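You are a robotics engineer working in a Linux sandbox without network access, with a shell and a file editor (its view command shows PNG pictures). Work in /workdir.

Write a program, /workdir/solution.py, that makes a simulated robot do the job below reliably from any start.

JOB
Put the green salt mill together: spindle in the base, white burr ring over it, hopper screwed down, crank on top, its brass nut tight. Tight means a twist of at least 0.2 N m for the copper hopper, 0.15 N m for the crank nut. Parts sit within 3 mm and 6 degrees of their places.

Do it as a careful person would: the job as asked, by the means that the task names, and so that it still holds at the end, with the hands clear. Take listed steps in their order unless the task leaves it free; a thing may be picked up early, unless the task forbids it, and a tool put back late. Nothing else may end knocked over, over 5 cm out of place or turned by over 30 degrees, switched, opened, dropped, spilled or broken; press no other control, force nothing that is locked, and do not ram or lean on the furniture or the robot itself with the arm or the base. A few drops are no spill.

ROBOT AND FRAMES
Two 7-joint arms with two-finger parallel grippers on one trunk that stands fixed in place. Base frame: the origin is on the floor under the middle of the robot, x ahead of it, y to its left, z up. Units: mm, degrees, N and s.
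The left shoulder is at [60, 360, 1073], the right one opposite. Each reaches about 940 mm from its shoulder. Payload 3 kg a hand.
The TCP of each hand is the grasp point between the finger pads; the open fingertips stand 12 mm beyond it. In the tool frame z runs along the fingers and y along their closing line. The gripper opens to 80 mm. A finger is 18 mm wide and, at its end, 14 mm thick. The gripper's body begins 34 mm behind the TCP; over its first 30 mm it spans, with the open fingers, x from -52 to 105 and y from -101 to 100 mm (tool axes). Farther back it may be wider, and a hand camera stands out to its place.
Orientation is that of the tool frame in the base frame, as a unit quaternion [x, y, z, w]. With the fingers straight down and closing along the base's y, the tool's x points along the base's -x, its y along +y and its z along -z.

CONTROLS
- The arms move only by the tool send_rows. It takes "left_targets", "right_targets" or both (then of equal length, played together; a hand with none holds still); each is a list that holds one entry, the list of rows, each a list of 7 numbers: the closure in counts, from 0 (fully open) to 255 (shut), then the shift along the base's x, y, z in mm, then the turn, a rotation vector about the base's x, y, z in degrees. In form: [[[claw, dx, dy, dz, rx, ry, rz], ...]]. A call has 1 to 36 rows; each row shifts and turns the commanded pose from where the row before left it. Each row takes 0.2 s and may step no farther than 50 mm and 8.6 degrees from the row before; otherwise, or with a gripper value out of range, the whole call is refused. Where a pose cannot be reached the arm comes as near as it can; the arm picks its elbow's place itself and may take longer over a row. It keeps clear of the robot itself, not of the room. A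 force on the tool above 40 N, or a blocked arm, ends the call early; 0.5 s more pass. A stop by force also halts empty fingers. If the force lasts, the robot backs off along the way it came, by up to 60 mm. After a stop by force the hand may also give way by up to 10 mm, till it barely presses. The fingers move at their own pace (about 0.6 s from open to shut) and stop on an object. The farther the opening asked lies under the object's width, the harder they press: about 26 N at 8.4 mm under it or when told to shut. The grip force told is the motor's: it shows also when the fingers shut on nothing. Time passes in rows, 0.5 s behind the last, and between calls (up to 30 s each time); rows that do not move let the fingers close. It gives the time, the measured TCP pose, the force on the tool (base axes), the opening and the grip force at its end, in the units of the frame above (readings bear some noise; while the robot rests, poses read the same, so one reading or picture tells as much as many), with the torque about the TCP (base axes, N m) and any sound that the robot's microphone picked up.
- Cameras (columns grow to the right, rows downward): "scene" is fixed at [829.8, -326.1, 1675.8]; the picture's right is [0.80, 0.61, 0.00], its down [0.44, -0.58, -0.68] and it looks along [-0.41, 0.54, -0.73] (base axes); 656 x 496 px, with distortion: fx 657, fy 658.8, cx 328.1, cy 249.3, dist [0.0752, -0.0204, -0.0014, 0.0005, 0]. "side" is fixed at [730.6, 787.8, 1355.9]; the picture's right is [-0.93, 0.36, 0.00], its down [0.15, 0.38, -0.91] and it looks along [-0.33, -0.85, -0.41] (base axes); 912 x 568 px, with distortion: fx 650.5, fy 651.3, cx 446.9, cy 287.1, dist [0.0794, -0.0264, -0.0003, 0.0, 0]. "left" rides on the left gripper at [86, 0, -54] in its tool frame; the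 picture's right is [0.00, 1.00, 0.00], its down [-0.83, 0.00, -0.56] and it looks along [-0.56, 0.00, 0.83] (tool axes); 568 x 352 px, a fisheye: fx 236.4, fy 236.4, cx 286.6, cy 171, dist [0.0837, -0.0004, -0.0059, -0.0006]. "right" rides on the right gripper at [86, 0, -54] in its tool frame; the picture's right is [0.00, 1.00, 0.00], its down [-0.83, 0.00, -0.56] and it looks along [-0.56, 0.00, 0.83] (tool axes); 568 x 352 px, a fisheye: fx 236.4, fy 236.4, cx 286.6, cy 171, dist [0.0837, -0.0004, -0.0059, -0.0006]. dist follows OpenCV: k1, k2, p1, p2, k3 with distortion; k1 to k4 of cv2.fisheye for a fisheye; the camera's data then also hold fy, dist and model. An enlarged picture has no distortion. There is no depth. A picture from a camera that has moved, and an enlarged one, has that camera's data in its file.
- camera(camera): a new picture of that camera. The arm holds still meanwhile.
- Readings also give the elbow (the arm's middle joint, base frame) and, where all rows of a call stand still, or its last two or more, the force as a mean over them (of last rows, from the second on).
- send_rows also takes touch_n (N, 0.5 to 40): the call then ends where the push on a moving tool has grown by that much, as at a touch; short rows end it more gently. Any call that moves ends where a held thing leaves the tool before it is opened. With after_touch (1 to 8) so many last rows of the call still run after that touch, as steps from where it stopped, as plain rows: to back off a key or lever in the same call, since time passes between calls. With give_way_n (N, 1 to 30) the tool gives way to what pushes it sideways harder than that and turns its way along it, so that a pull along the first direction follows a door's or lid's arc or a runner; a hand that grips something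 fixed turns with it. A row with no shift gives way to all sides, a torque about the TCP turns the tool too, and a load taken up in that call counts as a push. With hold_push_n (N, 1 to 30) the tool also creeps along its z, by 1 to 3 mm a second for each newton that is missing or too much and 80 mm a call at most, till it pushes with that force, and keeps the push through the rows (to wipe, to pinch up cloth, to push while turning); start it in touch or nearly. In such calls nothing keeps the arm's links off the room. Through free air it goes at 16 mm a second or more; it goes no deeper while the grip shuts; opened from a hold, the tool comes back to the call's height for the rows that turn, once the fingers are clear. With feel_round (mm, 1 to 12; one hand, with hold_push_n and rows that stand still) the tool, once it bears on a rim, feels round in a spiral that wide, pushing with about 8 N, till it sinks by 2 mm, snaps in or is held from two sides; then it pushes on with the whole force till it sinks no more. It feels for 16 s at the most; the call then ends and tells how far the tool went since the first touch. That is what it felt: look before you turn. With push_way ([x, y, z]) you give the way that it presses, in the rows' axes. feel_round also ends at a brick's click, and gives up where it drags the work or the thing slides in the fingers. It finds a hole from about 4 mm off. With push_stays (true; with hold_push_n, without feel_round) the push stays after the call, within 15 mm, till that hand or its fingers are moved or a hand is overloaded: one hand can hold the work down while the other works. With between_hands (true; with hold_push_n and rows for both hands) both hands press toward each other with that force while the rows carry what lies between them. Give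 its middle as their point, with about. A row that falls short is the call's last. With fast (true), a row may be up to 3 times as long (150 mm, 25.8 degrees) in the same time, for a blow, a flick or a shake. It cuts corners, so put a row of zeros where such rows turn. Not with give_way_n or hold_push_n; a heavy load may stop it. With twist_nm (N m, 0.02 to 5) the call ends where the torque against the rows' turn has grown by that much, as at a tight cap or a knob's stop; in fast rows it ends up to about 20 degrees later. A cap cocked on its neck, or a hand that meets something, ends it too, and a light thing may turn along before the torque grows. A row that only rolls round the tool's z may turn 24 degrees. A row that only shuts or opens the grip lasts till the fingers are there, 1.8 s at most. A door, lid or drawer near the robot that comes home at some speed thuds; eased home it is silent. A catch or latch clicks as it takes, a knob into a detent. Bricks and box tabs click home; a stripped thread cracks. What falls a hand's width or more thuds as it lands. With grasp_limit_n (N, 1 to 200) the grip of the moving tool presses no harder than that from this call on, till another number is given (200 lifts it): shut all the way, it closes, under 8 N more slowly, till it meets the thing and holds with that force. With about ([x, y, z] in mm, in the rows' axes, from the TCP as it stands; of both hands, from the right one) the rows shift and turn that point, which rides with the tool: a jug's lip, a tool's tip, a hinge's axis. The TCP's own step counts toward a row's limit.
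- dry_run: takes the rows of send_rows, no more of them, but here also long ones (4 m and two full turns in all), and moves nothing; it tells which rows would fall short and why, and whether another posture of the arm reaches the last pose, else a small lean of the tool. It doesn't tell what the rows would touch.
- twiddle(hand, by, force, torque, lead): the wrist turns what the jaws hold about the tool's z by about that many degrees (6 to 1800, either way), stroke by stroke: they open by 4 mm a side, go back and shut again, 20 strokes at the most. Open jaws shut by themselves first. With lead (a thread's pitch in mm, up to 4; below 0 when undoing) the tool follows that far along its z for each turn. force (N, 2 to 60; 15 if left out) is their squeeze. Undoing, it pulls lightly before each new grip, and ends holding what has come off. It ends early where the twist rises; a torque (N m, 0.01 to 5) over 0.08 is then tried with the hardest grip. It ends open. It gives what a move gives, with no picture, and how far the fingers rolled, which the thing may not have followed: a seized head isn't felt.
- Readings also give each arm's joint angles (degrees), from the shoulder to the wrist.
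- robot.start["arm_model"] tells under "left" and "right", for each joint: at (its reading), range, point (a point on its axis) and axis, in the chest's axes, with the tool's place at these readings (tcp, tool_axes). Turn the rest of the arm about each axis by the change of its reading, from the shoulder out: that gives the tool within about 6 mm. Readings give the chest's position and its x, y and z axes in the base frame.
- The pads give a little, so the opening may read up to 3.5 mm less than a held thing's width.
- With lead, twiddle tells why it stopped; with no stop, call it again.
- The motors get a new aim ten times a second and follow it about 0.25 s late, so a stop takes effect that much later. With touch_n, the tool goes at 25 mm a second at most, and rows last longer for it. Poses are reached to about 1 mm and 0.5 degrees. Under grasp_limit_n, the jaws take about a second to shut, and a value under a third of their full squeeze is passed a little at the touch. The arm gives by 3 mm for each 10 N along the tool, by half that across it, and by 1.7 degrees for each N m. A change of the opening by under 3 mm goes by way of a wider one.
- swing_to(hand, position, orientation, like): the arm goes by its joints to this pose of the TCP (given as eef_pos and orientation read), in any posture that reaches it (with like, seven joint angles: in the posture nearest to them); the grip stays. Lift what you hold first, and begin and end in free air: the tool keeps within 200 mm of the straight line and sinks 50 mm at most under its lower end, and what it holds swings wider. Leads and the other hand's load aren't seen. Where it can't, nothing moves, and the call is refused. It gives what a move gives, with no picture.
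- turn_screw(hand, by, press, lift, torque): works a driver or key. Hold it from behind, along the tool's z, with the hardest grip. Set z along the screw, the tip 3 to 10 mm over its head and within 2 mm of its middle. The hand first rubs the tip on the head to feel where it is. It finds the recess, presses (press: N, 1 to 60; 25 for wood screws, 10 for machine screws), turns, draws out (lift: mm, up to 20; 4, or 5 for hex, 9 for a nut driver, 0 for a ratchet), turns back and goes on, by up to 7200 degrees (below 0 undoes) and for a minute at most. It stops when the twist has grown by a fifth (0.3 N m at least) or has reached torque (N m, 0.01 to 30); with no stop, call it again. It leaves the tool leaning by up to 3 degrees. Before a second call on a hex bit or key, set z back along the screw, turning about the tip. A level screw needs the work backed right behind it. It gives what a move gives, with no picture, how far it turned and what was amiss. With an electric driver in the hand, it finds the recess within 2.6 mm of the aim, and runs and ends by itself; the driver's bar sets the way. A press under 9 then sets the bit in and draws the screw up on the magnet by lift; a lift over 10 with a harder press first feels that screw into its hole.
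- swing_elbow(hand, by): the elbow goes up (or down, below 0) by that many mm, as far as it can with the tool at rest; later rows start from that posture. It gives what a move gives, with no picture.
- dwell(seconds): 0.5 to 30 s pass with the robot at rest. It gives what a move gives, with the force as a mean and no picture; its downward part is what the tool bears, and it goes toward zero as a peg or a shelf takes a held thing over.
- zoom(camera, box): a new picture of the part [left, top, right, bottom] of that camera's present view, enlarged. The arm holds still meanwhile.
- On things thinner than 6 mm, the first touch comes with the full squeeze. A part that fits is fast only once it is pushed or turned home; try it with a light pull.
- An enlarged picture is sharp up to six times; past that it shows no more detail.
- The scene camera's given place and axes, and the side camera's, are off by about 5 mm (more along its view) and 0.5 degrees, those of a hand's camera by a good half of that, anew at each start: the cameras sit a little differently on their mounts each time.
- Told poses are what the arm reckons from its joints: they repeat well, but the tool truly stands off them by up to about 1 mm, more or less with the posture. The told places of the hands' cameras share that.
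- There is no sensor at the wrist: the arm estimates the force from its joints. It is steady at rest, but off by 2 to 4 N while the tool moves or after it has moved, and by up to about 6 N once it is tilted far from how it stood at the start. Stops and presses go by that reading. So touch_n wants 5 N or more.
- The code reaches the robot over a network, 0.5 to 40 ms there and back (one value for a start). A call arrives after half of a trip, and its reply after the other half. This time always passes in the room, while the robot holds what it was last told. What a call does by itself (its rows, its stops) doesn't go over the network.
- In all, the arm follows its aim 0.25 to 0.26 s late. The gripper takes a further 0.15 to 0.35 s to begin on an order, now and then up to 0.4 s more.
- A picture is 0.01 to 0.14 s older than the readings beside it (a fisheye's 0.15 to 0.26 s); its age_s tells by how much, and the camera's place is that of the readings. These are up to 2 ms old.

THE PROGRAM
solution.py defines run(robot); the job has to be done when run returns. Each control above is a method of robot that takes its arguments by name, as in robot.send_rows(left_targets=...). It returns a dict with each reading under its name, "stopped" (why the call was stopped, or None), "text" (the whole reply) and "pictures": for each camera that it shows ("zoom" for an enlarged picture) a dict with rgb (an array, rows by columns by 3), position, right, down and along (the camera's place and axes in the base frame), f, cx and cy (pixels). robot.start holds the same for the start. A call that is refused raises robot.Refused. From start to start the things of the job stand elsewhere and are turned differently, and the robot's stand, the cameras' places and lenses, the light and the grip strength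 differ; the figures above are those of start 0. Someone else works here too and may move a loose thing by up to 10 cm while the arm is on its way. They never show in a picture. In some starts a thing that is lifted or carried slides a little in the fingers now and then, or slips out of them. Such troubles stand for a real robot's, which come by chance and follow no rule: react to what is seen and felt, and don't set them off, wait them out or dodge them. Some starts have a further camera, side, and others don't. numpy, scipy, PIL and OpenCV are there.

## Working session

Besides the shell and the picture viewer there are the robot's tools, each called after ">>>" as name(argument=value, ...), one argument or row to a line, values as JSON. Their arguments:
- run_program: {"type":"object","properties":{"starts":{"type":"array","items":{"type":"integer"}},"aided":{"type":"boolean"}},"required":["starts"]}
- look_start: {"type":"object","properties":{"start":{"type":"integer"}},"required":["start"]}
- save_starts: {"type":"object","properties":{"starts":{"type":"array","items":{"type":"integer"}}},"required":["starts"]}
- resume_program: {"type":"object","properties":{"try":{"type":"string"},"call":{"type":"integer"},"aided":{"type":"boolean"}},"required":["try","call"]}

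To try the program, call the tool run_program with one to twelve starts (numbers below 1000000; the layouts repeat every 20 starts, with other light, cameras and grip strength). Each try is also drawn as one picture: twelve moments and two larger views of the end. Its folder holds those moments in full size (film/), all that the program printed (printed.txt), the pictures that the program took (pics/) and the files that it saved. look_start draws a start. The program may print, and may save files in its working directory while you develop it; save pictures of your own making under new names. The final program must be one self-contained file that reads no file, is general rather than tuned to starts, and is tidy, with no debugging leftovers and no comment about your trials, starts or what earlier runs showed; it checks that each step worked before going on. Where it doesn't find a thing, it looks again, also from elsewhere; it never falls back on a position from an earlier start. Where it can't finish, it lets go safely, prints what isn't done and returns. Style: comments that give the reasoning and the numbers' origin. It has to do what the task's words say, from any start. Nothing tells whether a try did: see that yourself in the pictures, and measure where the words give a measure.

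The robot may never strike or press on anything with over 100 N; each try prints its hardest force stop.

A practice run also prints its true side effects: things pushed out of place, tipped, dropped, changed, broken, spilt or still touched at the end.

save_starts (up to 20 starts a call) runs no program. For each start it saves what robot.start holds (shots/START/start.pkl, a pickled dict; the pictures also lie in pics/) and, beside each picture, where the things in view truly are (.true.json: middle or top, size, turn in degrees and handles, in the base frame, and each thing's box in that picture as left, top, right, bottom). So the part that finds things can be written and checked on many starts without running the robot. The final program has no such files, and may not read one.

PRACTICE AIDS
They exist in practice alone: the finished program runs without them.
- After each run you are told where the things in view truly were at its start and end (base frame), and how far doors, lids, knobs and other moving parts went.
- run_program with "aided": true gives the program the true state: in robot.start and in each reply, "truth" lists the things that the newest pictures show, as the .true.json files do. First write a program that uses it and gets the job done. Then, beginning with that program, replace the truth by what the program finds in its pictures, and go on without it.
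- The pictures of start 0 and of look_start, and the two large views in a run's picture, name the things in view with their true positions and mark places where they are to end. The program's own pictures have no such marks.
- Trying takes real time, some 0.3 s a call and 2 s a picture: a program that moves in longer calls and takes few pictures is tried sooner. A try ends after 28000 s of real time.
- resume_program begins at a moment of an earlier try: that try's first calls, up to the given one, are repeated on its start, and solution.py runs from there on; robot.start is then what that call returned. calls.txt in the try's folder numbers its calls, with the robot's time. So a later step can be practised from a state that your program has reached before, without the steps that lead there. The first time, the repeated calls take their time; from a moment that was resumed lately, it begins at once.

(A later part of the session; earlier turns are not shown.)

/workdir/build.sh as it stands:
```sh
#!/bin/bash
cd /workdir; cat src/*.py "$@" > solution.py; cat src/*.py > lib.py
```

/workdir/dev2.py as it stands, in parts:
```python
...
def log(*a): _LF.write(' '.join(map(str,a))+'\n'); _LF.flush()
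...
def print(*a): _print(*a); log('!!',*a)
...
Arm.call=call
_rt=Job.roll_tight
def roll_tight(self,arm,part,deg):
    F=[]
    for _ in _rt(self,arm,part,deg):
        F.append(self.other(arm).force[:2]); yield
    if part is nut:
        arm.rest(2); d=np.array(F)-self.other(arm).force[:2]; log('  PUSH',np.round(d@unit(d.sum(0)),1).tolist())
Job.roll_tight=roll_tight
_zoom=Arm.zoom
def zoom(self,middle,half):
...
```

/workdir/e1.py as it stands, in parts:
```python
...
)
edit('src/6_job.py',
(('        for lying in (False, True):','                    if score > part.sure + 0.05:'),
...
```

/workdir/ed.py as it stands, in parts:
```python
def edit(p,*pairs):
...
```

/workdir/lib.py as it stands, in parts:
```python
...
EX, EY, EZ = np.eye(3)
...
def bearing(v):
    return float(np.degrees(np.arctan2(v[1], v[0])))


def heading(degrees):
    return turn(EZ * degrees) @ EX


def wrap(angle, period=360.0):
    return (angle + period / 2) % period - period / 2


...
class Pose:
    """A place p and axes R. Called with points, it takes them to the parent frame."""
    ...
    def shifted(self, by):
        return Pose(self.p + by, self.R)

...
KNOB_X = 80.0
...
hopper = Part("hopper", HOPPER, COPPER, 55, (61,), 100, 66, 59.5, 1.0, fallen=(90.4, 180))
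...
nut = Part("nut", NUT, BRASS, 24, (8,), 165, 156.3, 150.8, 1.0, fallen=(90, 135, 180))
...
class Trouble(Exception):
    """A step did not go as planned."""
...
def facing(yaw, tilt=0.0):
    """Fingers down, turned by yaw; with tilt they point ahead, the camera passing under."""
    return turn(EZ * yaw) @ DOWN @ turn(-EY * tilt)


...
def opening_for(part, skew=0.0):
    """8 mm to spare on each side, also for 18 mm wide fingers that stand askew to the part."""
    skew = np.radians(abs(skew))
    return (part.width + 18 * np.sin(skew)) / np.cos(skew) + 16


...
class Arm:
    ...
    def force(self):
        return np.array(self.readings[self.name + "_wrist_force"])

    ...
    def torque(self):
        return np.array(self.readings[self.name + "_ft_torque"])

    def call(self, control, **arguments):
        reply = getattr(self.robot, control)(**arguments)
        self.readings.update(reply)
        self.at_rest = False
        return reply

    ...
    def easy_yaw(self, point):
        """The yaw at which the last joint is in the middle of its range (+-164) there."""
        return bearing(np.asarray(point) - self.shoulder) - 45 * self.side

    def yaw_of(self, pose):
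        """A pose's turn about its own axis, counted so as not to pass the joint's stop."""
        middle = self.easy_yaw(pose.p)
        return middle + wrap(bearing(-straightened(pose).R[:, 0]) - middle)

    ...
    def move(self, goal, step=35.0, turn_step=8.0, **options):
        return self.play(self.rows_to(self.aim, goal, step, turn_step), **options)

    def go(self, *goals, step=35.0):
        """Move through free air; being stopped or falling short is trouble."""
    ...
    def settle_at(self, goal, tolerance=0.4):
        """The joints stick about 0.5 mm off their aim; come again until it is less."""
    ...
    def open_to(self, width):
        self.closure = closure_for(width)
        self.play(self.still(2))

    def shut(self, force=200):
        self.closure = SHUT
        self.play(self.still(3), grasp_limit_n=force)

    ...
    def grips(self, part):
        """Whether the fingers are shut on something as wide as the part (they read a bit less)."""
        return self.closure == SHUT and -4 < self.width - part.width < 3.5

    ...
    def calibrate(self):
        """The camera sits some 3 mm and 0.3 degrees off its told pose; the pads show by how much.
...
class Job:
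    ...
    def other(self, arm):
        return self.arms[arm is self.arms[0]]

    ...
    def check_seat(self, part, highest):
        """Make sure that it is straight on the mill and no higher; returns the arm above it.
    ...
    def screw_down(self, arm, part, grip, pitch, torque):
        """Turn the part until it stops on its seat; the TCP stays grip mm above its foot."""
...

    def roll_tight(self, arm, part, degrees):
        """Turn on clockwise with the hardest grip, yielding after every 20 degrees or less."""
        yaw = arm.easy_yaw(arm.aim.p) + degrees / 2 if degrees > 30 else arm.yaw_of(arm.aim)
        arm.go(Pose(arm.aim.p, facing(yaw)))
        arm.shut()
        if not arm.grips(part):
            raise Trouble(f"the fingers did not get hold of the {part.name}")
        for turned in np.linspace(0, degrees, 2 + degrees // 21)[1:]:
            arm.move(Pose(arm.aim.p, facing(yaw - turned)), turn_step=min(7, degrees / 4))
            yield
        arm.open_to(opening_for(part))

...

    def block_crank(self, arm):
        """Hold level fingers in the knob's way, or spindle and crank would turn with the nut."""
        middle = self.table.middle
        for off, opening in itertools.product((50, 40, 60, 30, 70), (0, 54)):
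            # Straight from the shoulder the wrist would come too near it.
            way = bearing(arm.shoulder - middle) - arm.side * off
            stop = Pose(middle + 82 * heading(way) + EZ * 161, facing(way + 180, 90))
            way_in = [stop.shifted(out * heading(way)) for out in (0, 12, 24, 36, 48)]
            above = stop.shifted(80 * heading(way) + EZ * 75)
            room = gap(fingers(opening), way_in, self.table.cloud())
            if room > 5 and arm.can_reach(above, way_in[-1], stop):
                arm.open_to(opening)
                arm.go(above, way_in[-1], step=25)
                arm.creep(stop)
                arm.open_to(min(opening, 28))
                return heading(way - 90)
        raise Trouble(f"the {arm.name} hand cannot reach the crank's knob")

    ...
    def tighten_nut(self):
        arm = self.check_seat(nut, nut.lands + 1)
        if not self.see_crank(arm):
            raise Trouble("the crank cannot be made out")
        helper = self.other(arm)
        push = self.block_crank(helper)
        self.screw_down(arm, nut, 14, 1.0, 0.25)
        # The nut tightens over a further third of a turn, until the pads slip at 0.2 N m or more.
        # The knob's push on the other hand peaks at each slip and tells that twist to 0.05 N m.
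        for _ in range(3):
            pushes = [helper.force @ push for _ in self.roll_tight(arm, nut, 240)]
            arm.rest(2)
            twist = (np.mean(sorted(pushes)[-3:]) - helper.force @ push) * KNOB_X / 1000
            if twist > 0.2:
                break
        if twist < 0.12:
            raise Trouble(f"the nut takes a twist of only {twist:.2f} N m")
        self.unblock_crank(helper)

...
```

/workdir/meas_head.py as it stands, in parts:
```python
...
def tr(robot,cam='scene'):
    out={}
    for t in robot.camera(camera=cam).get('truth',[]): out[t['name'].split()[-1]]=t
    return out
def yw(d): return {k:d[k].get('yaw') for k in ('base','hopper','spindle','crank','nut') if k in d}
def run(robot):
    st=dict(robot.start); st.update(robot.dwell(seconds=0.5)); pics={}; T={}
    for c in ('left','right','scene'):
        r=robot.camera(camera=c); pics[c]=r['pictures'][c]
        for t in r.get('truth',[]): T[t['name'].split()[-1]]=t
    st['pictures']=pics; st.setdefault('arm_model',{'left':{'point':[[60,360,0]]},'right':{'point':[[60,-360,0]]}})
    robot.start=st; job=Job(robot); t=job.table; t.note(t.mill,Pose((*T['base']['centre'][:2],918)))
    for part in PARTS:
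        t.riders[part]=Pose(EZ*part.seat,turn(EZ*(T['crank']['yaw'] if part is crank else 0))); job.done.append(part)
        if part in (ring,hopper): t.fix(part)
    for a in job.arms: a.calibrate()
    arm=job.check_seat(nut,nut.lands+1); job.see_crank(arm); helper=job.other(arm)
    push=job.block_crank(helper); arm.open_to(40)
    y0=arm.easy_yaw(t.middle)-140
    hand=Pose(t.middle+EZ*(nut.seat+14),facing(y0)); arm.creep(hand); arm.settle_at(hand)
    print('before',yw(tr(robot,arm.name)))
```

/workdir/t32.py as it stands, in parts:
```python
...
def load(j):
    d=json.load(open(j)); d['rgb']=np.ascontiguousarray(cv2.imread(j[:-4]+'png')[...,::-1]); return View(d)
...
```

```bash
cd /workdir && for d in runs/017* runs/018* runs/019* runs/020* ; do echo "=== $d"; sed -n '/def run/,$p' $d/solution.py | cut -c1-220; done
```

```text
=== runs/017_start0
def run(robot):
    L,Rr=boot(robot); L.mount=L.mount@K0
    B=np.array([526.6,155.5,918]); d=-101; t=heading(d+90)
    def fk():
        r=L.call('dwell',seconds=1.5); return round(float(np.array(r['right_mean force'])@t*0.08),3)
    print('fork idle',fk(),L.torque)
    L.shut(); print('shut',fk(),L.torque)
    for k in range(8):
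        L.play([[255,0,0,0,0,0,-3]]); print('roll',3*k+3,fk(),L.torque,L.width)
    shot(robot,'side',B+EZ*140,70,'rolled')
    for k in range(12):
        L.play([[255,0,0,0,0,0,3]]); print('unroll',3*k+3,fk(),L.torque)
    shot(robot,'side',B+EZ*140,70,'unrolled')
    L.open_to(36);print('open',fk(),L.torque)
    for tq in (0.3,0.45,0.6,1.0):
        r=L.call('twiddle',hand='left',by=120,force=15,torque=tq,lead=1.0); print(fk())
        shot(robot,'side',B+EZ*140,70,'twiddle')
=== runs/018_start0
def run(robot):
    L,Rr=boot(robot); L.mount=L.mount@K0
    B=np.array([526.6,155.5,918]); d=-101; t=heading(d+90)
    def fk():
        r=L.call('dwell',seconds=2); return round(float(np.array(r['right_mean force'])@t*0.08),3)
    def tr():
        r=robot.camera(camera='side'); T={t['name'].split()[-1]:t['yaw'] for t in r['truth']}; return T.get('nut'),T.get('spindle'),T.get('crank')
    L.play([[L.closure,0,0,0,0,0,20]]*6)
    print('fork idle',fk(),fk(),L.torque,tr())
    L.shut(); print('shut',fk(),L.torque)
    for k in range(14):
        L.play([[255,0,0,0,0,0,-7.5]]*2); print('roll',15*k+15,fk(),L.torque,L.width,tr())
    L.open_to(36);print('open',fk(),fk(),L.torque,tr())
    L.shut()
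    for k in range(14):
        L.play([[255,0,0,0,0,0,7.5]]*2); print('unroll',15*k+15,fk(),L.torque,tr())
    L.open_to(36);print('open',fk(),L.torque)
=== runs/019_start0
def run(robot):
    L,Rr=boot(robot); L.mount=L.mount@K0
    def tq():
        return round(float(np.mean([L.call('dwell',seconds=.5)['left_ft_torque'][2] for k in range(3)])),2)
    def tr():
        r=robot.camera(camera='side'); T={t['name'].split()[-1]:t['yaw'] for t in r['truth']}; return T.get('hopper'),T.get('base'),wrap(T.get('hopper')-T.get('base'))
    L.move(L.aim.shifted(EZ*4),2)
    L.play([[L.closure,0,0,0,0,0,20]]*9)
    print('idle',tq(),tr())
    L.shut(); print('shut',tq(),L.width)
    for k in range(13):
        L.play([[255,0,0,0,0,0,-5]]*2); print('roll',10*k+10,tq(),L.force,tr())
    L.open_to(70);print('open',tq(),tr())
    L.shut()
    for k in range(8):
        L.play([[255,0,0,0,0,0,5]]*2); print('unroll',10*k+10,tq(),tr())
    L.open_to(70);print('open',tq(),tr()); L.shut()
    r=L.call('dwell',seconds=2); print('before',r['left_mean force'])
    L.move(L.aim.shifted(EZ*20),2); r=L.call('dwell',seconds=2); print('lifted',r['left_mean force'],L.pose.p,[(t['name'],t['centre']) for t in robot.camera(camera='side')['truth'] if 'base' in t['name']])
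    L.move(L.aim.shifted(-EZ*20),2,touch_n=20); L.open_to(70)
=== runs/020_start0
def run(robot):
    L,Rr=boot(robot); L.mount=L.mount@K0
    def tq():
        return round(float(np.mean([L.call('dwell',seconds=.5)['left_ft_torque'][2] for k in range(3)])),2)
    def tr():
        r=robot.camera(camera='side'); T={t['name'].split()[-1]:t.get('yaw') for t in r['truth']}; return T.get('hopper'),T.get('base'),wrap(T.get('hopper')-T.get('base'))
    L.move(L.aim.shifted(EZ*4),2)
    L.play([[L.closure,0,0,0,0,0,20]]*9)
    print('idle',tq(),tr())
    L.shut(); print('shut',tq(),L.width)
    for k in range(13):
        L.play([[255,0,0,0,0,0,-5]]*2); print('roll',10*k+10,tq(),L.force,tr())
    L.open_to(70);print('open',tq(),tr())
    L.shut()
    for k in range(8):
        L.play([[255,0,0,0,0,0,5]]*2); print('unroll',10*k+10,tq(),tr())
    L.open_to(70);print('open',tq(),tr()); L.shut()
    r=L.call('dwell',seconds=2); print('before',r['left_mean force'])
    L.move(L.aim.shifted(EZ*20),2); r=L.call('dwell',seconds=2); print('lifted',r['left_mean force'],L.pose.p,[(t['name'],t['centre']) for t in robot.camera(camera='side')['truth'] if 'base' in t['name']])
    L.move(L.aim.shifted(-EZ*20),2,touch_n=20); L.open_to(70)
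```

```bash
cd /workdir && python3 - <<'E'
head=open('meas_head.py').read()
head=head[:head.index("    for a in job.arms: a.calibrate()")]
open('meas4.py','w').write(head+'''    way=T['crank']['yaw']; mid=t.middle
    helper=min(job.arms,key=lambda a:abs(wrap(bearing(a.shoulder-mid)-a.side*50-way))); arm=job.other(helper)
    y0=arm.easy_yaw(mid)-100
    arm.open_to(40); arm.go(Pose(mid+EZ*230,facing(y0)))
    stop=Pose(mid+82*heading(way)+EZ*161,facing(way+180,90))
    helper.open_to(54); helper.go(stop.shifted(80*heading(way)+EZ*75),stop.shifted(48*heading(way)),step=35); helper.go(stop,step=8); helper.open_to(28)
    push=heading(way-90)
    hand=Pose(mid+EZ*(nut.seat+14),facing(y0)); arm.go(hand,step=10); arm.settle_at(hand)
    def g(sec=1):
        r=arm.call('dwell',seconds=sec); return float(np.array(r[helper.name+'_mean force'])@push*.08)
    def rel():
        b=yw(tr(robot,arm.name)); return b['crank'], wrap(b['nut']-b['spindle'])
    z=[g(2) for _ in range(4)]; f0=np.mean(z); print('idle',np.round(z-f0,3),rel())
    arm.shut(); yaw=y0
    for sign,n in ((1,20),(-1,36)):
        for k in range(1,n+1):
            yaw+=6*sign; arm.move(Pose(arm.aim.p,facing(yaw)),turn_step=3); inst=helper.force@push*.08-f0
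            more=np.round([g()-f0 for _ in range(5)],2).tolist() if k in (2,3,24) else ''
            print(f'hand {yaw-y0:+.0f} instant {inst:.2f}', more or f'mean {g()-f0:.2f}',rel() if k%4==0 else '')
    arm.open_to(40); print('idle',np.round([g(2)-f0 for _ in range(3)],3),rel())
''')
E
./build.sh meas4.py
```

```text
(no output)
```

>>> resume_program(
  try="runs/069_start110",
  call=539,
  aided=true,
)

```text
start 110: the program ran to its end; ended at 1502 s after 180 calls; force stops 0; side effects: none; picture: runs/075_start110/film.png
truly, at the start (base frame, mm): salt mill base middle [581.0, 167.0, 953.0], turned 6.0 degrees; burr spindle middle [490.0, -4.0, 976.0], turned -39.0 degrees; burr ring middle [587.0, 58.0, 929.0], turned 4.0 degrees; mill crank middle [458.0, 172.0, 937.0], turned 138.0 degrees; copper hopper middle [572.0, -14.0, 955.0], turned 97.0 degrees; crank nut middle [498.0, 56.0, 926.0], turned 94.0 degrees; spindle block middle [597.0, 275.0, 928.0], turned -90.0 degrees
truly, at the end (base frame, mm): salt mill base middle [581.0, 168.0, 953.0], turned -4.0 degrees; burr spindle middle [581.0, 167.0, 1019.0], turned -130.0 degrees; mill crank middle [596.0, 128.0, 1075.0], turned -69.0 degrees; copper hopper middle [581.0, 168.0, 1015.0], turned 24.0 degrees; crank nut middle [581.0, 167.0, 1077.0], turned -127.0 degrees; spindle block middle [597.0, 275.0, 928.0], turned -90.0 degrees; dinner plate middle [795.0, 130.0, 930.0], turned -90.0 degrees; end drawer middle [625.0, 178.0, 770.0], slid to 0.0 (shut 0.0, open 400.0); kitchen roll middle [995.0, 15.0, 1033.0], turned -90.0 degrees; cooling rack middle [805.0, 490.0, 927.0], turned -90.0 degrees; sponge middle [1020.0, 180.0, 934.0]
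truly, parts that move: end drawer slides from 0 (shut) to 400 (open) mm: 0 at the start, 0 to 0 on the way, 0 at the end
idle [ 0.01  -0.012  0.002  0.001] (-68.0, 51.0)
hand +6 instant -0.05 mean -0.05 
hand +12 instant -0.23 [-0.2, -0.14, -0.09, -0.08, -0.06] 
hand +18 instant -0.19 [-0.16, -0.09, -0.05, -0.04, -0.02] 
hand +24 instant -0.20 mean -0.14 (-65.0, 63.0)
hand +30 instant -0.17 mean -0.14 
hand +36 instant -0.18 mean -0.13 
hand +42 instant -0.14 mean -0.12 
hand +48 instant -0.17 mean -0.12 (-65.0, 88.0)
hand +54 instant -0.16 mean -0.14 
hand +60 instant -0.11 mean -0.12 
hand +66 instant -0.13 mean -0.11 
hand +72 instant -0.14 mean -0.11 (-66.0, 113.0)
hand +78 instant -0.15 mean -0.14 
hand +84 instant -0.14 mean -0.10 
hand +90 instant -0.10 mean -0.07 
hand +96 instant -0.06 mean -0.06 (-66.0, 137.0)
hand +102 instant -0.03 mean -0.02 
hand +108 instant -0.03 mean -0.03 
hand +114 instant -0.03 mean -0.03 
hand +120 instant -0.03 mean -0.02 (-66.0, 158.0)
hand +114 instant -0.04 mean -0.05 
hand +108 instant -0.05 [-0.07, -0.07, -0.05, -0.05, -0.05] 
hand +102 instant -0.05 [-0.06, -0.06, -0.05, -0.05, -0.03] 
hand +96 instant -0.01 mean -0.01 (-70.0, 139.0)
hand +90 instant -0.00 mean -0.00 
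hand +84 instant -0.01 mean -0.00 
hand +78 instant 0.10 mean 0.09 
hand +72 instant 0.10 mean 0.08 (-70.0, 116.0)
hand +66 instant 0.13 mean 0.09 
hand +60 instant 0.10 mean 0.07 
hand +54 instant 0.09 mean 0.08 
hand +48 instant 0.13 mean 0.10 (-70.0, 93.0)
hand +42 instant 0.15 mean 0.12 
hand +36 instant 0.08 mean 0.07 
hand +30 instant 0.14 mean 0.10 
hand +24 instant 0.18 mean 0.15 (-70.0, 72.0)
hand +18 instant 0.19 mean 0.17 
hand +12 instant 0.19 mean 0.17 
hand +6 instant 0.18 mean 0.12 
hand +0 instant 0.10 mean 0.08 (-71.0, 60.0)
hand -6 instant 0.07 mean 0.07 
hand -12 instant 0.02 mean 0.01 
hand -18 instant 0.15 mean 0.14 
hand -24 instant 0.17 [0.16, 0.1, 0.06, 0.05, 0.05] (-71.0, 58.0)
hand -30 instant 0.15 mean 0.12 
hand -36 instant 0.08 mean 0.06 
hand -42 instant 0.05 mean 0.03 
hand -48 instant 0.02 mean 0.00 (-70.0, 57.0)
hand -54 instant 0.16 mean 0.13 
hand -60 instant 0.21 mean 0.17 
hand -66 instant 0.22 mean 0.18 
hand -72 instant 0.15 mean 0.14 (-71.0, 48.0)
hand -78 instant 0.10 mean 0.05 
hand -84 instant -0.05 mean -0.04 
hand -90 instant 0.05 mean 0.03 
hand -96 instant 0.03 mean 0.00 (-70.0, 2.0)
idle [0.018 0.039 0.062] (-69.0, 3.0)
```

```bash
cd /workdir
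cat > t37.py <<'E'
import glob,pickle,json,numpy as np
w=lambda a:(a+180)%360-180
for d in sorted(glob.glob('runs/05[7-9]*')+glob.glob('runs/07[12]*')):
    seq=[]
    for f in sorted(glob.glob(d+'/see_*.pkl')):
        r=pickle.load(open(f,'rb')); T=r['truth']
        if 'hopper' in T and 'base' in T and T['hopper'].get('yaw') is not None and T['base'].get('yaw') is not None and T['hopper']['centre'][2]<1018 and T['hopper']['centre'][2]>1010 and np.hypot(*np.subtract(T['hopper']['centre'],T['base']['centre'])[:2])<5:
            s=(int(T['base']['yaw']),int(w(T['hopper']['yaw']-T['base']['yaw'])))
            if not seq or seq[-1][1]!=s: seq.append((r['method'][4:]+':'+str((r['args'] or [r['part']])[0]),s))
    print(d[5:],seq)
E
python3 t37.py
```

```text
057_start22 [('rider:hopper', (-97, 93)), ('rider:hopper', (-107, -18)), ('mill:None', (-111, -18))]
057_start24 [('rider:hopper', (-85, -109)), ('rider:hopper', (-94, 149)), ('mill:None', (-101, 149))]
057_start37 [('rider:hopper', (-90, 106)), ('rider:hopper', (-94, -6)), ('mill:None', (-96, -6))]
057_start49 [('rider:hopper', (-82, -153)), ('rider:hopper', (-89, 106)), ('mill:None', (-96, 106))]
057_start50 []
057_start51 [('rider:hopper', (-159, 3)), ('rider:hopper', (-164, -98)), ('mill:None', (-171, -98))]
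057_start53 [('rider:hopper', (-80, 41)), ('rider:hopper', (-89, -58)), ('mill:None', (-89, -60))]
057_start55 [('rider:hopper', (0, 42)), ('rider:hopper', (-7, -71)), ('mill:None', (-14, -71))]
057_start56 [('rider:hopper', (-93, -37)), ('rider:hopper', (-101, -148)), ('mill:None', (-105, -148))]
057_start58 [('rider:hopper', (114, 138)), ('rider:hopper', (106, 27)), ('mill:None', (99, 27))]
057_start59 [('rider:hopper', (-96, 45)), ('rider:hopper', (-100, -58)), ('mill:None', (-104, -58))]
057_start64 [('rider:hopper', (-85, -111)), ('rider:hopper', (-90, 140)), ('mill:None', (-97, 140))]
058_start50 [('rider:hopper', (6, 137)), ('rider:hopper', (-4, 26)), ('mill:None', (-11, 26))]
058_start70 [('rider:hopper', (5, 140)), ('rider:hopper', (-3, 28)), ('mill:None', (-10, 28))]
059_start60 [('rider:hopper', (-92, 141)), ('rider:hopper', (-97, 41)), ('mill:None', (-100, 40))]
059_start61 [('rider:hopper', (-93, 178)), ('rider:hopper', (-99, 79)), ('mill:None', (-106, 79))]
059_start62 []
059_start63 [('rider:hopper', (118, -49)), ('rider:hopper', (114, -138)), ('mill:None', (109, -139))]
059_start65 [('rider:hopper', (-101, 52)), ('rider:hopper', (-108, -60)), ('mill:None', (-114, -61))]
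059_start66 [('rider:hopper', (-42, 128)), ('rider:hopper', (-48, 7)), ('mill:None', (-55, 7))]
059_start67 [('rider:hopper', (89, -1)), ('rider:hopper', (79, -111)), ('mill:None', (73, -112))]
059_start68 [('rider:hopper', (2, 89)), ('rider:hopper', (-2, -14)), ('mill:None', (-9, -14))]
059_start69 [('rider:hopper', (-82, -156)), ('rider:hopper', (-88, 92)), ('mill:None', (-93, 92))]
059_start71 [('rider:hopper', (-159, 4)), ('rider:hopper', (-163, -98)), ('mill:None', (-169, -98))]
059_start72 [('rider:hopper', (-76, 171)), ('rider:hopper', (-83, 60)), ('mill:None', (-89, 60))]
059_start77 [('rider:hopper', (-93, 114)), ('rider:hopper', (-102, 12)), ('mill:None', (-109, 12))]
071_start110 [('rider:hopper', (5, 104)), ('rider:hopper', (0, 28)), ('mill:None', (-2, 29))]
071_start112 [('rider:hopper', (-76, 133)), ('rider:hopper', (-81, 60)), ('mill:None', (-82, 60))]
072_start110 [('rider:hopper', (5, 101)), ('rider:hopper', (0, 28)), ('mill:None', (-2, 28))]
072_start45 [('rider:hopper', (-102, 3)), ('rider:hopper', (-107, -68)), ('mill:None', (-109, -68))]
```

```bash
cd /workdir && python3 - <<'E'
from ed import edit
edit('src/6_job.py',
(("    def roll_tight(","    def block_crank("),'''    def roll_tight(self, arm, part, degrees, steps, gauge):
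        """Turn on clockwise with the hardest grip; returns the twist, as that gauge reads it.

        The twist comes and goes as the pads slip, so the three highest readings count.
        """
        yaw = arm.easy_yaw(arm.aim.p) + degrees / 2 if degrees > 30 else arm.yaw_of(arm.aim)
        arm.go(Pose(arm.aim.p, facing(yaw)))
        arm.shut()
        if not arm.grips(part):
            raise Trouble(f"the fingers did not get hold of the {part.name}")
        loaded, idle = [], []
        for turned in np.linspace(0, degrees, steps + 1)[1:]:
            arm.move(Pose(arm.aim.p, facing(yaw - turned)), turn_step=7)
            loaded.append(gauge())
        arm.open_to(opening_for(part))
        for _ in range(5):
            arm.call("dwell", seconds=1)
            idle.append(gauge())
        return np.mean(sorted(loaded)[-3:]) - np.mean(idle)

    def tighten_hopper(self):
        """The heavy base slips on the table only at 0.35 N m, which sets the torque."""
        arm = self.check_seat(hopper, hopper.lands + 1)
        # Gripping its top 15 mm keeps the palm off the spindle's tip.
        self.screw_down(arm, hopper, 70, 2.0, 0.3)
        # It is tight within 2 degrees of its seat; any more only turns the base along.
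        for _ in range(2):
            twist = self.roll_tight(arm, hopper, 9, 3, lambda: arm.torque[2])
            if twist > 0.2:
                return
        # The wrist's own reading is good to about 0.07 N m.
        if twist < 0.1:
            raise Trouble(f"the hopper takes a twist of only {twist:.2f} N m")

'''),
(("        # The nut tightens over a further","        if twist < 0.12:"),'''        # The nut tightens over a further third of a turn, until the pads slip at 0.2 N m or more.
        # The knob's push on the other hand tells that twist to 0.05 N m.
        for _ in range(3):
            twist = self.roll_tight(arm, nut, 240, 12, lambda: helper.force @ push * KNOB_X / 1000)
            if twist > 0.2:
                break
'''))
edit('dev2.py',(("_rt=Job.roll_tight","_zoom=Arm.zoom"),'''_rt=Job.roll_tight
def roll_tight(self,arm,part,deg,steps,gauge):
    F=[]
    def g(): F.append(round(float(gauge()),2)); return gauge()
    r=_rt(self,arm,part,deg,steps,g); log('  TWIST',part.name,round(r,2),F); return r
Job.roll_tight=roll_tight
'''))
E
cat > light.py <<'E'


# ======================= light dev hooks =======================
_rt=Job.roll_tight
def _yaws(self,arm):
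    T={t['name'].split()[-1]:t.get('yaw') for t in self.robot.camera(camera=arm.name).get('truth',[])}
    a,b=('hopper','base') if 'nut' not in self._p else ('nut','spindle')
    return (T.get(b),wrap(T[a]-T[b])) if T.get(a) is not None and T.get(b) is not None else None
def roll_tight(self,arm,part,deg,steps,gauge):
    F=[]; G=[]; self._p=part.name; y=_yaws(self,arm)
    def g(): F.append(round(float(gauge()),2)); G.append(arm.readings[arm.name+'_grip_force']); return gauge()
    r=_rt(self,arm,part,deg,steps,g); print('TWIST',part.name,round(r,2),'grip',G[0],F,y,'->',_yaws(self,arm)); return r
Job.roll_tight=roll_tight
E
./build.sh light.py && python3 -c "import solution" && awk 'length>100' lib.py
```

```text
(no output)
```

>>> run_program(
  starts=[53,37,45,80,81,82,83,86,87,88,94,99],
  aided=true,
)

```text
start 53: the program ran to its end; ended at 870 s after 390 calls; force stops 0; side effects: none; picture: runs/076_start53/film.png
truly, at the start (base frame, mm): salt mill base middle [437.0, 92.0, 953.0], turned -80.0 degrees; burr spindle middle [510.0, -92.0, 976.0], turned 36.0 degrees; burr ring middle [414.0, -13.0, 929.0], turned 103.0 degrees; mill crank middle [383.0, 220.0, 937.0], turned -140.0 degrees; copper hopper middle [482.0, -25.0, 955.0], turned -90.0 degrees; crank nut middle [340.0, 32.0, 926.0], turned -111.0 degrees; spindle block middle [497.0, 225.0, 928.0], turned -90.0 degrees; cooling rack middle [705.0, 440.0, 927.0], turned -90.0 degrees; dinner plate middle [695.0, 80.0, 930.0], turned -90.0 degrees; kitchen roll middle [895.0, -35.0, 1033.0], turned -90.0 degrees; sponge middle [920.0, 130.0, 934.0]
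truly, at the end (base frame, mm): salt mill base middle [437.0, 93.0, 953.0], turned -95.0 degrees; burr spindle middle [437.0, 92.0, 1019.0], turned -9.0 degrees; burr ring middle [437.0, 93.0, 985.0], turned 162.0 degrees; mill crank middle [457.0, 56.0, 1077.0], turned -61.0 degrees; copper hopper middle [437.0, 93.0, 1015.0], turned -153.0 degrees; crank nut middle [437.0, 92.0, 1077.0], turned 15.0 degrees; spindle block middle [497.0, 225.0, 928.0], turned -90.0 degrees
TWIST hopper 0.44 grip 28.3 [0.14, 0.38, 0.28, -0.16, -0.15, -0.16, -0.21, -0.17] (-87.0, -58.0) -> (-95.0, -58.0)
TWIST nut 0.47 grip 28.0 [0.51, 0.59, 0.33, 0.44, 0.54, 0.36, 0.48, 0.51, 0.39, 0.47, 0.35, 0.25, 0.08, 0.09, 0.08, 0.08, 0.09] (-8.0, 61.0) -> (-9.0, 24.0)
The mill is together.

start 37: the program ran to its end; ended at 952 s after 399 calls; force stops 0; side effects: none; picture: runs/076_start37/film.png
truly, at the start (base frame, mm): salt mill base middle [507.0, 100.0, 953.0], turned -90.0 degrees; burr spindle middle [445.0, 160.0, 928.0], turned -70.0 degrees; burr ring middle [437.0, 5.0, 929.0], turned 86.0 degrees; mill crank middle [443.0, 291.0, 937.0], turned 126.0 degrees; copper hopper middle [549.0, -33.0, 955.0], turned -34.0 degrees; crank nut middle [416.0, 125.0, 926.0], turned 70.0 degrees; spindle block middle [549.0, 226.0, 928.0], turned -89.0 degrees; cooling rack middle [755.0, 440.0, 927.0], turned -90.0 degrees; dinner plate middle [745.0, 80.0, 930.0], turned -90.0 degrees; kitchen roll middle [945.0, -35.0, 1033.0], turned -90.0 degrees
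truly, at the end (base frame, mm): salt mill base middle [507.0, 100.0, 953.0], turned -97.0 degrees; burr spindle middle [507.0, 100.0, 1019.0], turned -13.0 degrees; burr ring middle [507.0, 100.0, 985.0], turned 140.0 degrees; mill crank middle [524.0, 62.0, 1077.0], turned -66.0 degrees; copper hopper middle [507.0, 100.0, 1015.0], turned -103.0 degrees; crank nut middle [507.0, 99.0, 1077.0], turned -81.0 degrees
truly, parts that move: end drawer slides from 0 (shut) to 400 (open) mm: 0 at the start, 0 to 0 on the way, 0 at the end; linen drawer slides from 0 (shut) to 400 (open) mm: 0 at the start, 0 to 0 on the way, 0 at the end
TWIST hopper 0.37 grip 20.0 [0.41, 0.27, 0.28, -0.1, -0.03, 0.03, -0.05, -0.08] (-96.0, -6.0) -> (-97.0, -6.0)
TWIST nut 0.28 grip 19.9 [0.3, 0.29, 0.27, 0.32, 0.11, 0.17, 0.34, 0.21, 0.27, 0.07, 0.09, 0.22, 0.03, 0.04, 0.05, 0.05, 0.04] (-13.0, -52.0) -> (-13.0, -68.0)
The mill is together.

start 45: the program ran to its end; ended at 1014 s after 438 calls; force stops 0; side effects: none; picture: runs/076_start45/film.png
truly, at the start (base frame, mm): salt mill base middle [511.0, -8.0, 953.0], turned -102.0 degrees; burr spindle middle [482.0, 93.0, 976.0], turned -17.0 degrees; burr ring middle [393.0, -15.0, 929.0], turned 74.0 degrees; mill crank middle [424.0, 236.0, 937.0], turned -128.0 degrees; copper hopper middle [486.0, -130.0, 955.0], turned -98.0 degrees; crank nut middle [562.0, 242.0, 926.0], turned 72.0 degrees; spindle block middle [547.0, 125.0, 928.0], turned -90.0 degrees; cooling rack middle [755.0, 340.0, 927.0], turned -90.0 degrees; dinner plate middle [745.0, -20.0, 930.0], turned -90.0 degrees; kitchen roll middle [945.0, -135.0, 1033.0], turned -90.0 degrees
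truly, at the end (base frame, mm): salt mill base middle [512.0, -10.0, 953.0], turned -111.0 degrees; burr spindle middle [511.0, -11.0, 1019.0], turned -42.0 degrees; burr ring middle [512.0, -10.0, 985.0], turned 100.0 degrees; mill crank middle [509.0, -52.0, 1077.0], turned -94.0 degrees; copper hopper middle [512.0, -10.0, 1015.0], turned -178.0 degrees; crank nut middle [511.0, -11.0, 1077.0], turned -41.0 degrees
truly, parts that move: end drawer slides from 0 (shut) to 400 (open) mm: 0 at the start, 0 to 0 on the way, 0 at the end
TWIST hopper 0.4 grip 21.1 [0.38, 0.34, 0.25, -0.08, -0.07, -0.07, -0.07, -0.07] (-109.0, -67.0) -> (-111.0, -67.0)
TWIST nut 0.17 grip 20.9 [-0.06, -0.15, -0.08, -0.21, -0.11, 0.01, -0.2, -0.07, 0.05, -0.09, 0.06, 0.15, -0.09, -0.1, -0.09, -0.09, -0.08] (-41.0, 33.0) -> (-41.0, 5.0)
TWIST nut 0.1 grip 21.6 [-0.16, -0.1, -0.03, -0.09, -0.01, -0.02, -0.12, -0.01, -0.06, -0.04, -0.03, -0.09, -0.08, -0.11, -0.15, -0.12, -0.14] (-41.0, 5.0) -> (-42.0, 3.0)
TWIST nut 0.22 grip 21.0 [-0.12, -0.0, -0.08, -0.1, -0.0, -0.0, -0.05, 0.04, -0.06, -0.11, -0.02, -0.2, -0.23, -0.21, -0.2, -0.19, -0.2] (-42.0, 3.0) -> (-42.0, 1.0)
The mill is together.

start 80: the program ran to its end; ended at 895 s after 379 calls; force stops 0; side effects: none; picture: runs/076_start80/film.png
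truly, at the start (base frame, mm): salt mill base middle [527.0, 154.0, 953.0], turned -92.0 degrees; burr spindle middle [494.0, 262.0, 976.0], turned -29.0 degrees; burr ring middle [514.0, 5.0, 929.0], turned 69.0 degrees; mill crank middle [436.0, 176.0, 937.0], turned -89.0 degrees; copper hopper middle [589.0, 11.0, 955.0], turned 10.0 degrees; crank nut middle [603.0, 340.0, 926.0], turned -10.0 degrees; spindle block middle [597.0, 275.0, 928.0], turned -90.0 degrees; cooling rack middle [805.0, 490.0, 927.0], turned -90.0 degrees
truly, at the end (base frame, mm): salt mill base middle [528.0, 154.0, 953.0], turned -112.0 degrees; burr spindle middle [528.0, 153.0, 1019.0], turned -82.0 degrees; burr ring middle [528.0, 154.0, 985.0], turned 68.0 degrees; mill crank middle [539.0, 113.0, 1077.0], turned -74.0 degrees; copper hopper middle [528.0, 154.0, 1015.0], turned -71.0 degrees; crank nut middle [528.0, 153.0, 1077.0], turned -142.0 degrees
truly, parts that move: end drawer slides from 0 (shut) to 400 (open) mm: 0 at the start, 0 to 0 on the way, 0 at the end; linen drawer slides from 0 (shut) to 400 (open) mm: 0 at the start, 0 to 0 on the way, 0 at the end
TWIST hopper 0.45 grip 41.5 [0.47, 0.4, 0.53, 0.0, 0.0, 0.02, 0.02, 0.02] (-103.0, 41.0) -> (-112.0, 41.0)
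TWIST nut 0.47 grip 40.8 [-0.15, -0.11, -0.02, -0.17, 0.1, -0.04, -0.12, 0.05, -0.02, -0.09, 0.05, -0.02, -0.39, -0.41, -0.39, -0.39, -0.4] (-79.0, -13.0) -> (-82.0, -60.0)
The mill is together.

start 81: the program ran to its end; ended at 1604 s after 739 calls; force stops 0; side effects: none; picture: runs/076_start81/film.png
truly, at the start (base frame, mm): salt mill base middle [570.0, 63.0, 953.0], turned -93.0 degrees; burr spindle middle [561.0, 256.0, 976.0], turned -159.0 degrees; burr ring middle [491.0, -91.0, 929.0], turned 86.0 degrees; mill crank middle [507.0, 224.0, 937.0], turned 84.0 degrees; copper hopper middle [595.0, -69.0, 955.0], turned 46.0 degrees; crank nut middle [514.0, -35.0, 926.0], turned 104.0 degrees; spindle block middle [597.0, 175.0, 928.0], turned -90.0 degrees; dinner plate middle [795.0, 30.0, 930.0], turned -90.0 degrees; cooling rack middle [805.0, 390.0, 927.0], turned -90.0 degrees; end drawer middle [625.0, 78.0, 770.0], slid to 0.0 (shut 0.0, open 400.0)
truly, at the end (base frame, mm): salt mill base middle [570.0, 64.0, 953.0], turned -101.0 degrees; burr spindle middle [570.0, 64.0, 1018.0], turned -177.0 degrees; burr ring middle [570.0, 64.0, 985.0], turned 113.0 degrees; mill crank middle [762.0, -3.0, 937.0], turned 134.0 degrees; copper hopper middle [570.0, 64.0, 1015.0], turned -7.0 degrees; crank nut middle [514.0, -35.0, 926.0], turned 104.0 degrees
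truly, parts that move: end drawer slides from 0 (shut) to 400 (open) mm: 0 at the start, 0 to 0 on the way, 0 at the end; linen drawer slides from 0 (shut) to 400 (open) mm: 0 at the start, 0 to 0 on the way, 0 at the end
burr ring: the burr ring slipped out of the fingers
TWIST hopper 0.36 grip 21.1 [0.25, 0.38, 0.26, -0.06, -0.07, -0.07, -0.06, -0.06] (-99.0, 94.0) -> (-101.0, 94.0)
crank: the crank cannot be made out in the hand
crank: the crank cannot be made out in the hand
crank: the crank cannot be made out in the hand
crank: the crank slipped out of the fingers
crank: as it is held, the crank cannot be brought to the mill
crank: the crank cannot be made out in the hand
crank: the crank cannot be made out in the hand
crank: the crank cannot be made out in the hand
crank: the crank cannot be made out in the hand
crank: the crank is not on the mill
crank: the hand stopped short of the crank
crank: the hand stopped short of the crank
Gave up: the crank could not be mounted. Not done: crank, nut.

start 82: the program ran to its end; ended at 1001 s after 428 calls; force stops 0; side effects: none; picture: runs/076_start82/film.png
truly, at the start (base frame, mm): salt mill base middle [488.0, 90.0, 953.0], turned -97.0 degrees; burr spindle middle [434.0, 160.0, 928.0], turned -85.0 degrees; burr ring middle [546.0, -53.0, 929.0], turned 55.0 degrees; mill crank middle [426.0, 271.0, 937.0], turned 86.0 degrees; copper hopper middle [457.0, -93.0, 955.0], turned -55.0 degrees; crank nut middle [569.0, 316.0, 926.0], turned -123.0 degrees; spindle block middle [507.0, 230.0, 928.0], turned -96.0 degrees; kitchen roll middle [945.0, -35.0, 1033.0], turned -90.0 degrees; dinner plate middle [745.0, 80.0, 930.0], turned -90.0 degrees
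truly, at the end (base frame, mm): salt mill base middle [487.0, 89.0, 953.0], turned -128.0 degrees; burr spindle middle [487.0, 89.0, 1019.0], turned 47.0 degrees; burr ring middle [487.0, 89.0, 985.0], turned -145.0 degrees; mill crank middle [504.0, 51.0, 1077.0], turned -65.0 degrees; copper hopper middle [487.0, 89.0, 1015.0], turned -146.0 degrees; crank nut middle [487.0, 88.0, 1077.0], turned 77.0 degrees; spindle block middle [507.0, 230.0, 928.0], turned -96.0 degrees
truly, parts that move: end drawer slides from 0 (shut) to 400 (open) mm: 0 at the start, 0 to 0 on the way, 0 at the end; linen drawer slides from 0 (shut) to 400 (open) mm: 0 at the start, 0 to 0 on the way, 0 at the end
spindle: as it is held, the spindle cannot be brought to the mill
TWIST hopper 0.5 grip 37.6 [0.46, 0.5, 0.58, -0.03, -0.05, 0.03, 0.05, 0.05] (-122.0, -18.0) -> (-128.0, -18.0)
TWIST nut 0.25 grip 37.9 [-0.06, -0.02, -0.01, 0.09, -0.07, -0.04, 0.24, 0.08, 0.2, 0.29, 0.11, 0.17, -0.03, 0.01, -0.0, -0.0, -0.02] (47.0, 80.0) -> (47.0, 30.0)
The mill is together.

start 83: the program ran to its end; ended at 1043 s after 467 calls; force stops 0; side effects: none; picture: runs/076_start83/film.png
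truly, at the start (base frame, mm): salt mill base middle [644.0, -77.0, 953.0], turned 118.0 degrees; burr spindle middle [686.0, 188.0, 976.0], turned -86.0 degrees; burr ring middle [560.0, -223.0, 929.0], turned -66.0 degrees; mill crank middle [592.0, 35.0, 937.0], turned -5.0 degrees; copper hopper middle [686.0, -213.0, 955.0], turned 41.0 degrees; crank nut middle [604.0, 88.0, 926.0], turned 10.0 degrees; spindle block middle [697.0, 75.0, 928.0], turned -90.0 degrees
truly, at the end (base frame, mm): salt mill base middle [644.0, -77.0, 953.0], turned 105.0 degrees; burr spindle middle [644.0, -77.0, 1019.0], turned -154.0 degrees; burr ring middle [644.0, -77.0, 985.0], turned -154.0 degrees; mill crank middle [647.0, -119.0, 1077.0], turned -86.0 degrees; copper hopper middle [644.0, -77.0, 1015.0], turned -33.0 degrees; crank nut middle [644.0, -78.0, 1077.0], turned -159.0 degrees
truly, parts that move: end drawer slides from 0 (shut) to 400 (open) mm: 0 at the start, 0 to 0 on the way, 0 at the end; linen drawer slides from 0 (shut) to 400 (open) mm: 0 at the start, 0 to 0 on the way, 0 at the end
TWIST hopper 0.49 grip 25.5 [0.57, 0.46, 0.58, 0.05, 0.05, 0.05, 0.03, 0.03] (112.0, -138.0) -> (105.0, -138.0)
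crank: the crank slipped out of the fingers
crank: as it is held, the crank cannot be brought to the mill
crank: the crank slipped out of the fingers
TWIST nut 0.22 grip 25.9 [0.01, -0.01, 0.07, -0.05, 0.05, -0.07, 0.03, 0.14, -0.04, 0.01, 0.13, -0.11, -0.11, -0.11, -0.11, -0.11, -0.12] (-153.0, 22.0) -> (-154.0, -5.0)
The mill is together.

start 86: the program ran to its end; ended at 938 s after 429 calls; force stops 0; side effects: none; picture: runs/076_start86/film.png
truly, at the start (base frame, mm): salt mill base middle [422.0, 50.0, 953.0], turned -42.0 degrees; burr spindle middle [530.0, 202.0, 976.0], turned 27.0 degrees; burr ring middle [555.0, -190.0, 929.0], turned 56.0 degrees; mill crank middle [438.0, 178.0, 937.0], turned -20.0 degrees; copper hopper middle [489.0, -102.0, 955.0], turned 25.0 degrees; crank nut middle [463.0, -180.0, 926.0], turned -124.0 degrees; spindle block middle [547.0, 125.0, 928.0], turned -90.0 degrees; dinner plate middle [745.0, -20.0, 930.0], turned -90.0 degrees; kitchen roll middle [945.0, -135.0, 1033.0], turned -90.0 degrees; end drawer middle [575.0, 28.0, 770.0], slid to 0.0 (shut 0.0, open 400.0)
truly, at the end (base frame, mm): salt mill base middle [422.0, 51.0, 953.0], turned -55.0 degrees; burr spindle middle [422.0, 51.0, 1019.0], turned -140.0 degrees; burr ring middle [422.0, 50.0, 985.0], turned 175.0 degrees; mill crank middle [410.0, 90.0, 1077.0], turned 108.0 degrees; copper hopper middle [422.0, 51.0, 1015.0], turned -49.0 degrees; crank nut middle [422.0, 51.0, 1077.0], turned 41.0 degrees
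truly, parts that move: end drawer slides from 0 (shut) to 400 (open) mm: 0 at the start, 0 to 0 on the way, 0 at the end; linen drawer slides from 0 (shut) to 400 (open) mm: 0 at the start, 0 to 0 on the way, 0 at the end
spindle: the spindle slipped out of the fingers
burr ring: the burr ring is no longer there
TWIST hopper 0.49 grip 27.6 [0.55, 0.42, 0.63, 0.03, 0.03, 0.06, 0.06, 0.06] (-48.0, 6.0) -> (-55.0, 6.0)
TWIST nut 0.29 grip 28.3 [0.12, 0.22, 0.26, 0.2, 0.3, 0.08, 0.2, 0.21, 0.12, 0.26, 0.14, 0.03, -0.04, -0.01, -0.01, -0.01, 0.01] (-140.0, -129.0) -> (-140.0, -180.0)
The mill is together.

start 87: the program ran to its end; ended at 815 s after 352 calls; force stops 0; side effects: none; picture: runs/076_start87/film.png
truly, at the start (base frame, mm): salt mill base middle [576.0, 70.0, 953.0], turned 89.0 degrees; burr spindle middle [499.0, 178.0, 976.0], turned -60.0 degrees; burr ring middle [471.0, -40.0, 929.0], turned 5.0 degrees; mill crank middle [489.0, 234.0, 937.0], turned 176.0 degrees; copper hopper middle [570.0, -51.0, 955.0], turned 67.0 degrees; crank nut middle [527.0, -126.0, 926.0], turned 50.0 degrees; spindle block middle [597.0, 175.0, 928.0], turned -90.0 degrees; cooling rack middle [805.0, 390.0, 927.0], turned -90.0 degrees; dinner plate middle [795.0, 30.0, 930.0], turned -90.0 degrees
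truly, at the end (base frame, mm): salt mill base middle [575.0, 72.0, 953.0], turned 72.0 degrees; burr spindle middle [575.0, 72.0, 1019.0], turned 52.0 degrees; burr ring middle [575.0, 71.0, 985.0], turned 13.0 degrees; mill crank middle [555.0, 108.0, 1077.0], turned 120.0 degrees; copper hopper middle [575.0, 72.0, 1015.0], turned -39.0 degrees; crank nut middle [575.0, 73.0, 1077.0], turned 90.0 degrees
truly, parts that move: end drawer slides from 0 (shut) to 400 (open) mm: 0 at the start, 0 to 0 on the way, 0 at the end; linen drawer slides from 0 (shut) to 400 (open) mm: 0 at the start, 0 to 0 on the way, 0 at the end
TWIST hopper 0.52 grip 30.6 [0.52, 0.55, 0.62, 0.04, 0.06, 0.05, 0.02, 0.04] (80.0, -111.0) -> (72.0, -111.0)
TWIST nut 0.27 grip 30.9 [-0.13, -0.03, 0.02, -0.15, -0.11, 0.01, -0.04, -0.19, 0.05, 0.01, 0.13, 0.01, -0.19, -0.19, -0.2, -0.24, -0.22] (53.0, 87.0) -> (52.0, 38.0)
The mill is together.

start 88: the program ran to its end; ended at 964 s after 450 calls; force stops 0; side effects: none; picture: runs/076_start88/film.png
truly, at the start (base frame, mm): salt mill base middle [485.0, 256.0, 953.0], turned 2.0 degrees; burr spindle middle [616.0, 357.0, 976.0], turned 78.0 degrees; burr ring middle [507.0, 15.0, 929.0], turned -31.0 degrees; mill crank middle [504.0, 420.0, 937.0], turned -68.0 degrees; copper hopper middle [597.0, 66.0, 955.0], turned 44.0 degrees; crank nut middle [582.0, 166.0, 926.0], turned 111.0 degrees; spindle block middle [597.0, 275.0, 928.0], turned -90.0 degrees; dinner plate middle [795.0, 130.0, 930.0], turned -90.0 degrees; cooling rack middle [805.0, 490.0, 927.0], turned -90.0 degrees
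truly, at the end (base frame, mm): salt mill base middle [483.0, 258.0, 953.0], turned -13.0 degrees; burr spindle middle [483.0, 258.0, 1019.0], turned 176.0 degrees; burr ring middle [483.0, 258.0, 985.0], turned 8.0 degrees; mill crank middle [506.0, 223.0, 1077.0], turned -56.0 degrees; copper hopper middle [483.0, 258.0, 1015.0], turned -29.0 degrees; crank nut middle [483.0, 257.0, 1077.0], turned 122.0 degrees
truly, parts that move: end drawer slides from 0 (shut) to 400 (open) mm: 0 at the start, 0 to 0 on the way, 0 at the end; linen drawer slides from 0 (shut) to 400 (open) mm: 0 at the start, 0 to 0 on the way, 0 at the end
burr ring: the burr ring slipped out of the fingers
burr ring: the burr ring is no longer there
TWIST hopper 0.45 grip 24.4 [0.57, 0.5, 0.49, 0.07, 0.07, 0.08, 0.07, 0.08] (-6.0, -14.0) -> (-13.0, -16.0)
nut: the nut slipped out of the fingers
TWIST nut 0.32 grip 23.8 [-0.05, 0.07, 0.1, -0.1, 0.13, 0.07, 0.16, 0.01, 0.11, 0.16, -0.15, 0.06, -0.15, -0.16, -0.17, -0.2, -0.2] (176.0, 2.0) -> (176.0, -54.0)
The mill is together.

start 94: the program ran to its end; ended at 890 s after 378 calls; force stops 0; side effects: none; picture: runs/076_start94/film.png
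truly, at the start (base frame, mm): salt mill base middle [571.0, -22.0, 953.0], turned -124.0 degrees; burr spindle middle [751.0, 87.0, 976.0], turned 106.0 degrees; burr ring middle [385.0, -38.0, 929.0], turned -1.0 degrees; mill crank middle [642.0, 159.0, 937.0], turned -12.0 degrees; copper hopper middle [556.0, 119.0, 955.0], turned 49.0 degrees; crank nut middle [460.0, 7.0, 926.0], turned -86.0 degrees; dinner plate middle [725.0, -187.0, 930.0], turned -135.0 degrees; kitchen roll middle [785.0, -410.0, 1033.0], turned -135.0 degrees; spindle block middle [687.0, 55.0, 928.0], turned -135.0 degrees
truly, at the end (base frame, mm): salt mill base middle [571.0, -22.0, 953.0], turned -131.0 degrees; burr spindle middle [571.0, -23.0, 1019.0], turned 35.0 degrees; burr ring middle [571.0, -23.0, 985.0], turned -97.0 degrees; mill crank middle [579.0, -63.0, 1077.0], turned -78.0 degrees; copper hopper middle [571.0, -22.0, 1015.0], turned -33.0 degrees; crank nut middle [571.0, -23.0, 1077.0], turned 65.0 degrees
truly, parts that move: end drawer slides from 0 (shut) to 400 (open) mm: 0 at the start, 0 to 0 on the way, 0 at the end; linen drawer slides from 0 (shut) to 400 (open) mm: 0 at the start, 0 to 0 on the way, 0 at the end
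TWIST hopper 0.26 grip 38.5 [-0.08, 0.51, 0.19, -0.05, -0.05, -0.06, -0.07, -0.06] (-131.0, 102.0) -> (-131.0, 98.0)
TWIST nut 0.38 grip 37.6 [0.03, 0.06, 0.18, 0.22, 0.1, 0.26, 0.12, 0.09, 0.18, 0.06, 0.05, 0.26, -0.12, -0.14, -0.14, -0.14, -0.13] (36.0, 86.0) -> (35.0, 30.0)
The mill is together.

start 99: the program ran to its end; ended at 885 s after 382 calls; force stops 0; side effects: none; picture: runs/076_start99/film.png
truly, at the start (base frame, mm): salt mill base middle [512.0, -9.0, 953.0], turned -96.0 degrees; burr spindle middle [471.0, 118.0, 976.0], turned -21.0 degrees; burr ring middle [390.0, 27.0, 929.0], turned -161.0 degrees; mill crank middle [414.0, 121.0, 937.0], turned 81.0 degrees; copper hopper middle [533.0, -152.0, 955.0], turned -96.0 degrees; crank nut middle [414.0, -101.0, 926.0], turned 34.0 degrees; spindle block middle [547.0, 125.0, 928.0], turned -90.0 degrees; cooling rack middle [755.0, 340.0, 927.0], turned -90.0 degrees
truly, at the end (base frame, mm): salt mill base middle [511.0, -9.0, 953.0], turned -103.0 degrees; burr spindle middle [511.0, -9.0, 1019.0], turned 41.0 degrees; burr ring middle [512.0, -10.0, 985.0], turned 161.0 degrees; mill crank middle [498.0, 30.0, 1077.0], turned 109.0 degrees; copper hopper middle [511.0, -9.0, 1015.0], turned -160.0 degrees; crank nut middle [511.0, -9.0, 1077.0], turned -21.0 degrees
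truly, parts that move: end drawer slides from 0 (shut) to 400 (open) mm: 0 at the start, 0 to 0 on the way, 0 at the end; linen drawer slides from 0 (shut) to 400 (open) mm: 0 at the start, 0 to 0 on the way, 0 at the end
TWIST hopper 0.22 grip 24.0 [-0.11, 0.25, 0.34, -0.05, -0.05, -0.07, -0.06, -0.08] (-100.0, -55.0) -> (-103.0, -57.0)
nut: the nut slipped out of the fingers
TWIST nut 0.3 grip 23.6 [0.43, 0.24, 0.42, 0.19, 0.39, 0.35, 0.24, 0.4, 0.3, 0.2, 0.26, 0.26, 0.11, 0.12, 0.1, 0.11, 0.13] (41.0, -31.0) -> (41.0, -62.0)
The mill is together.
```

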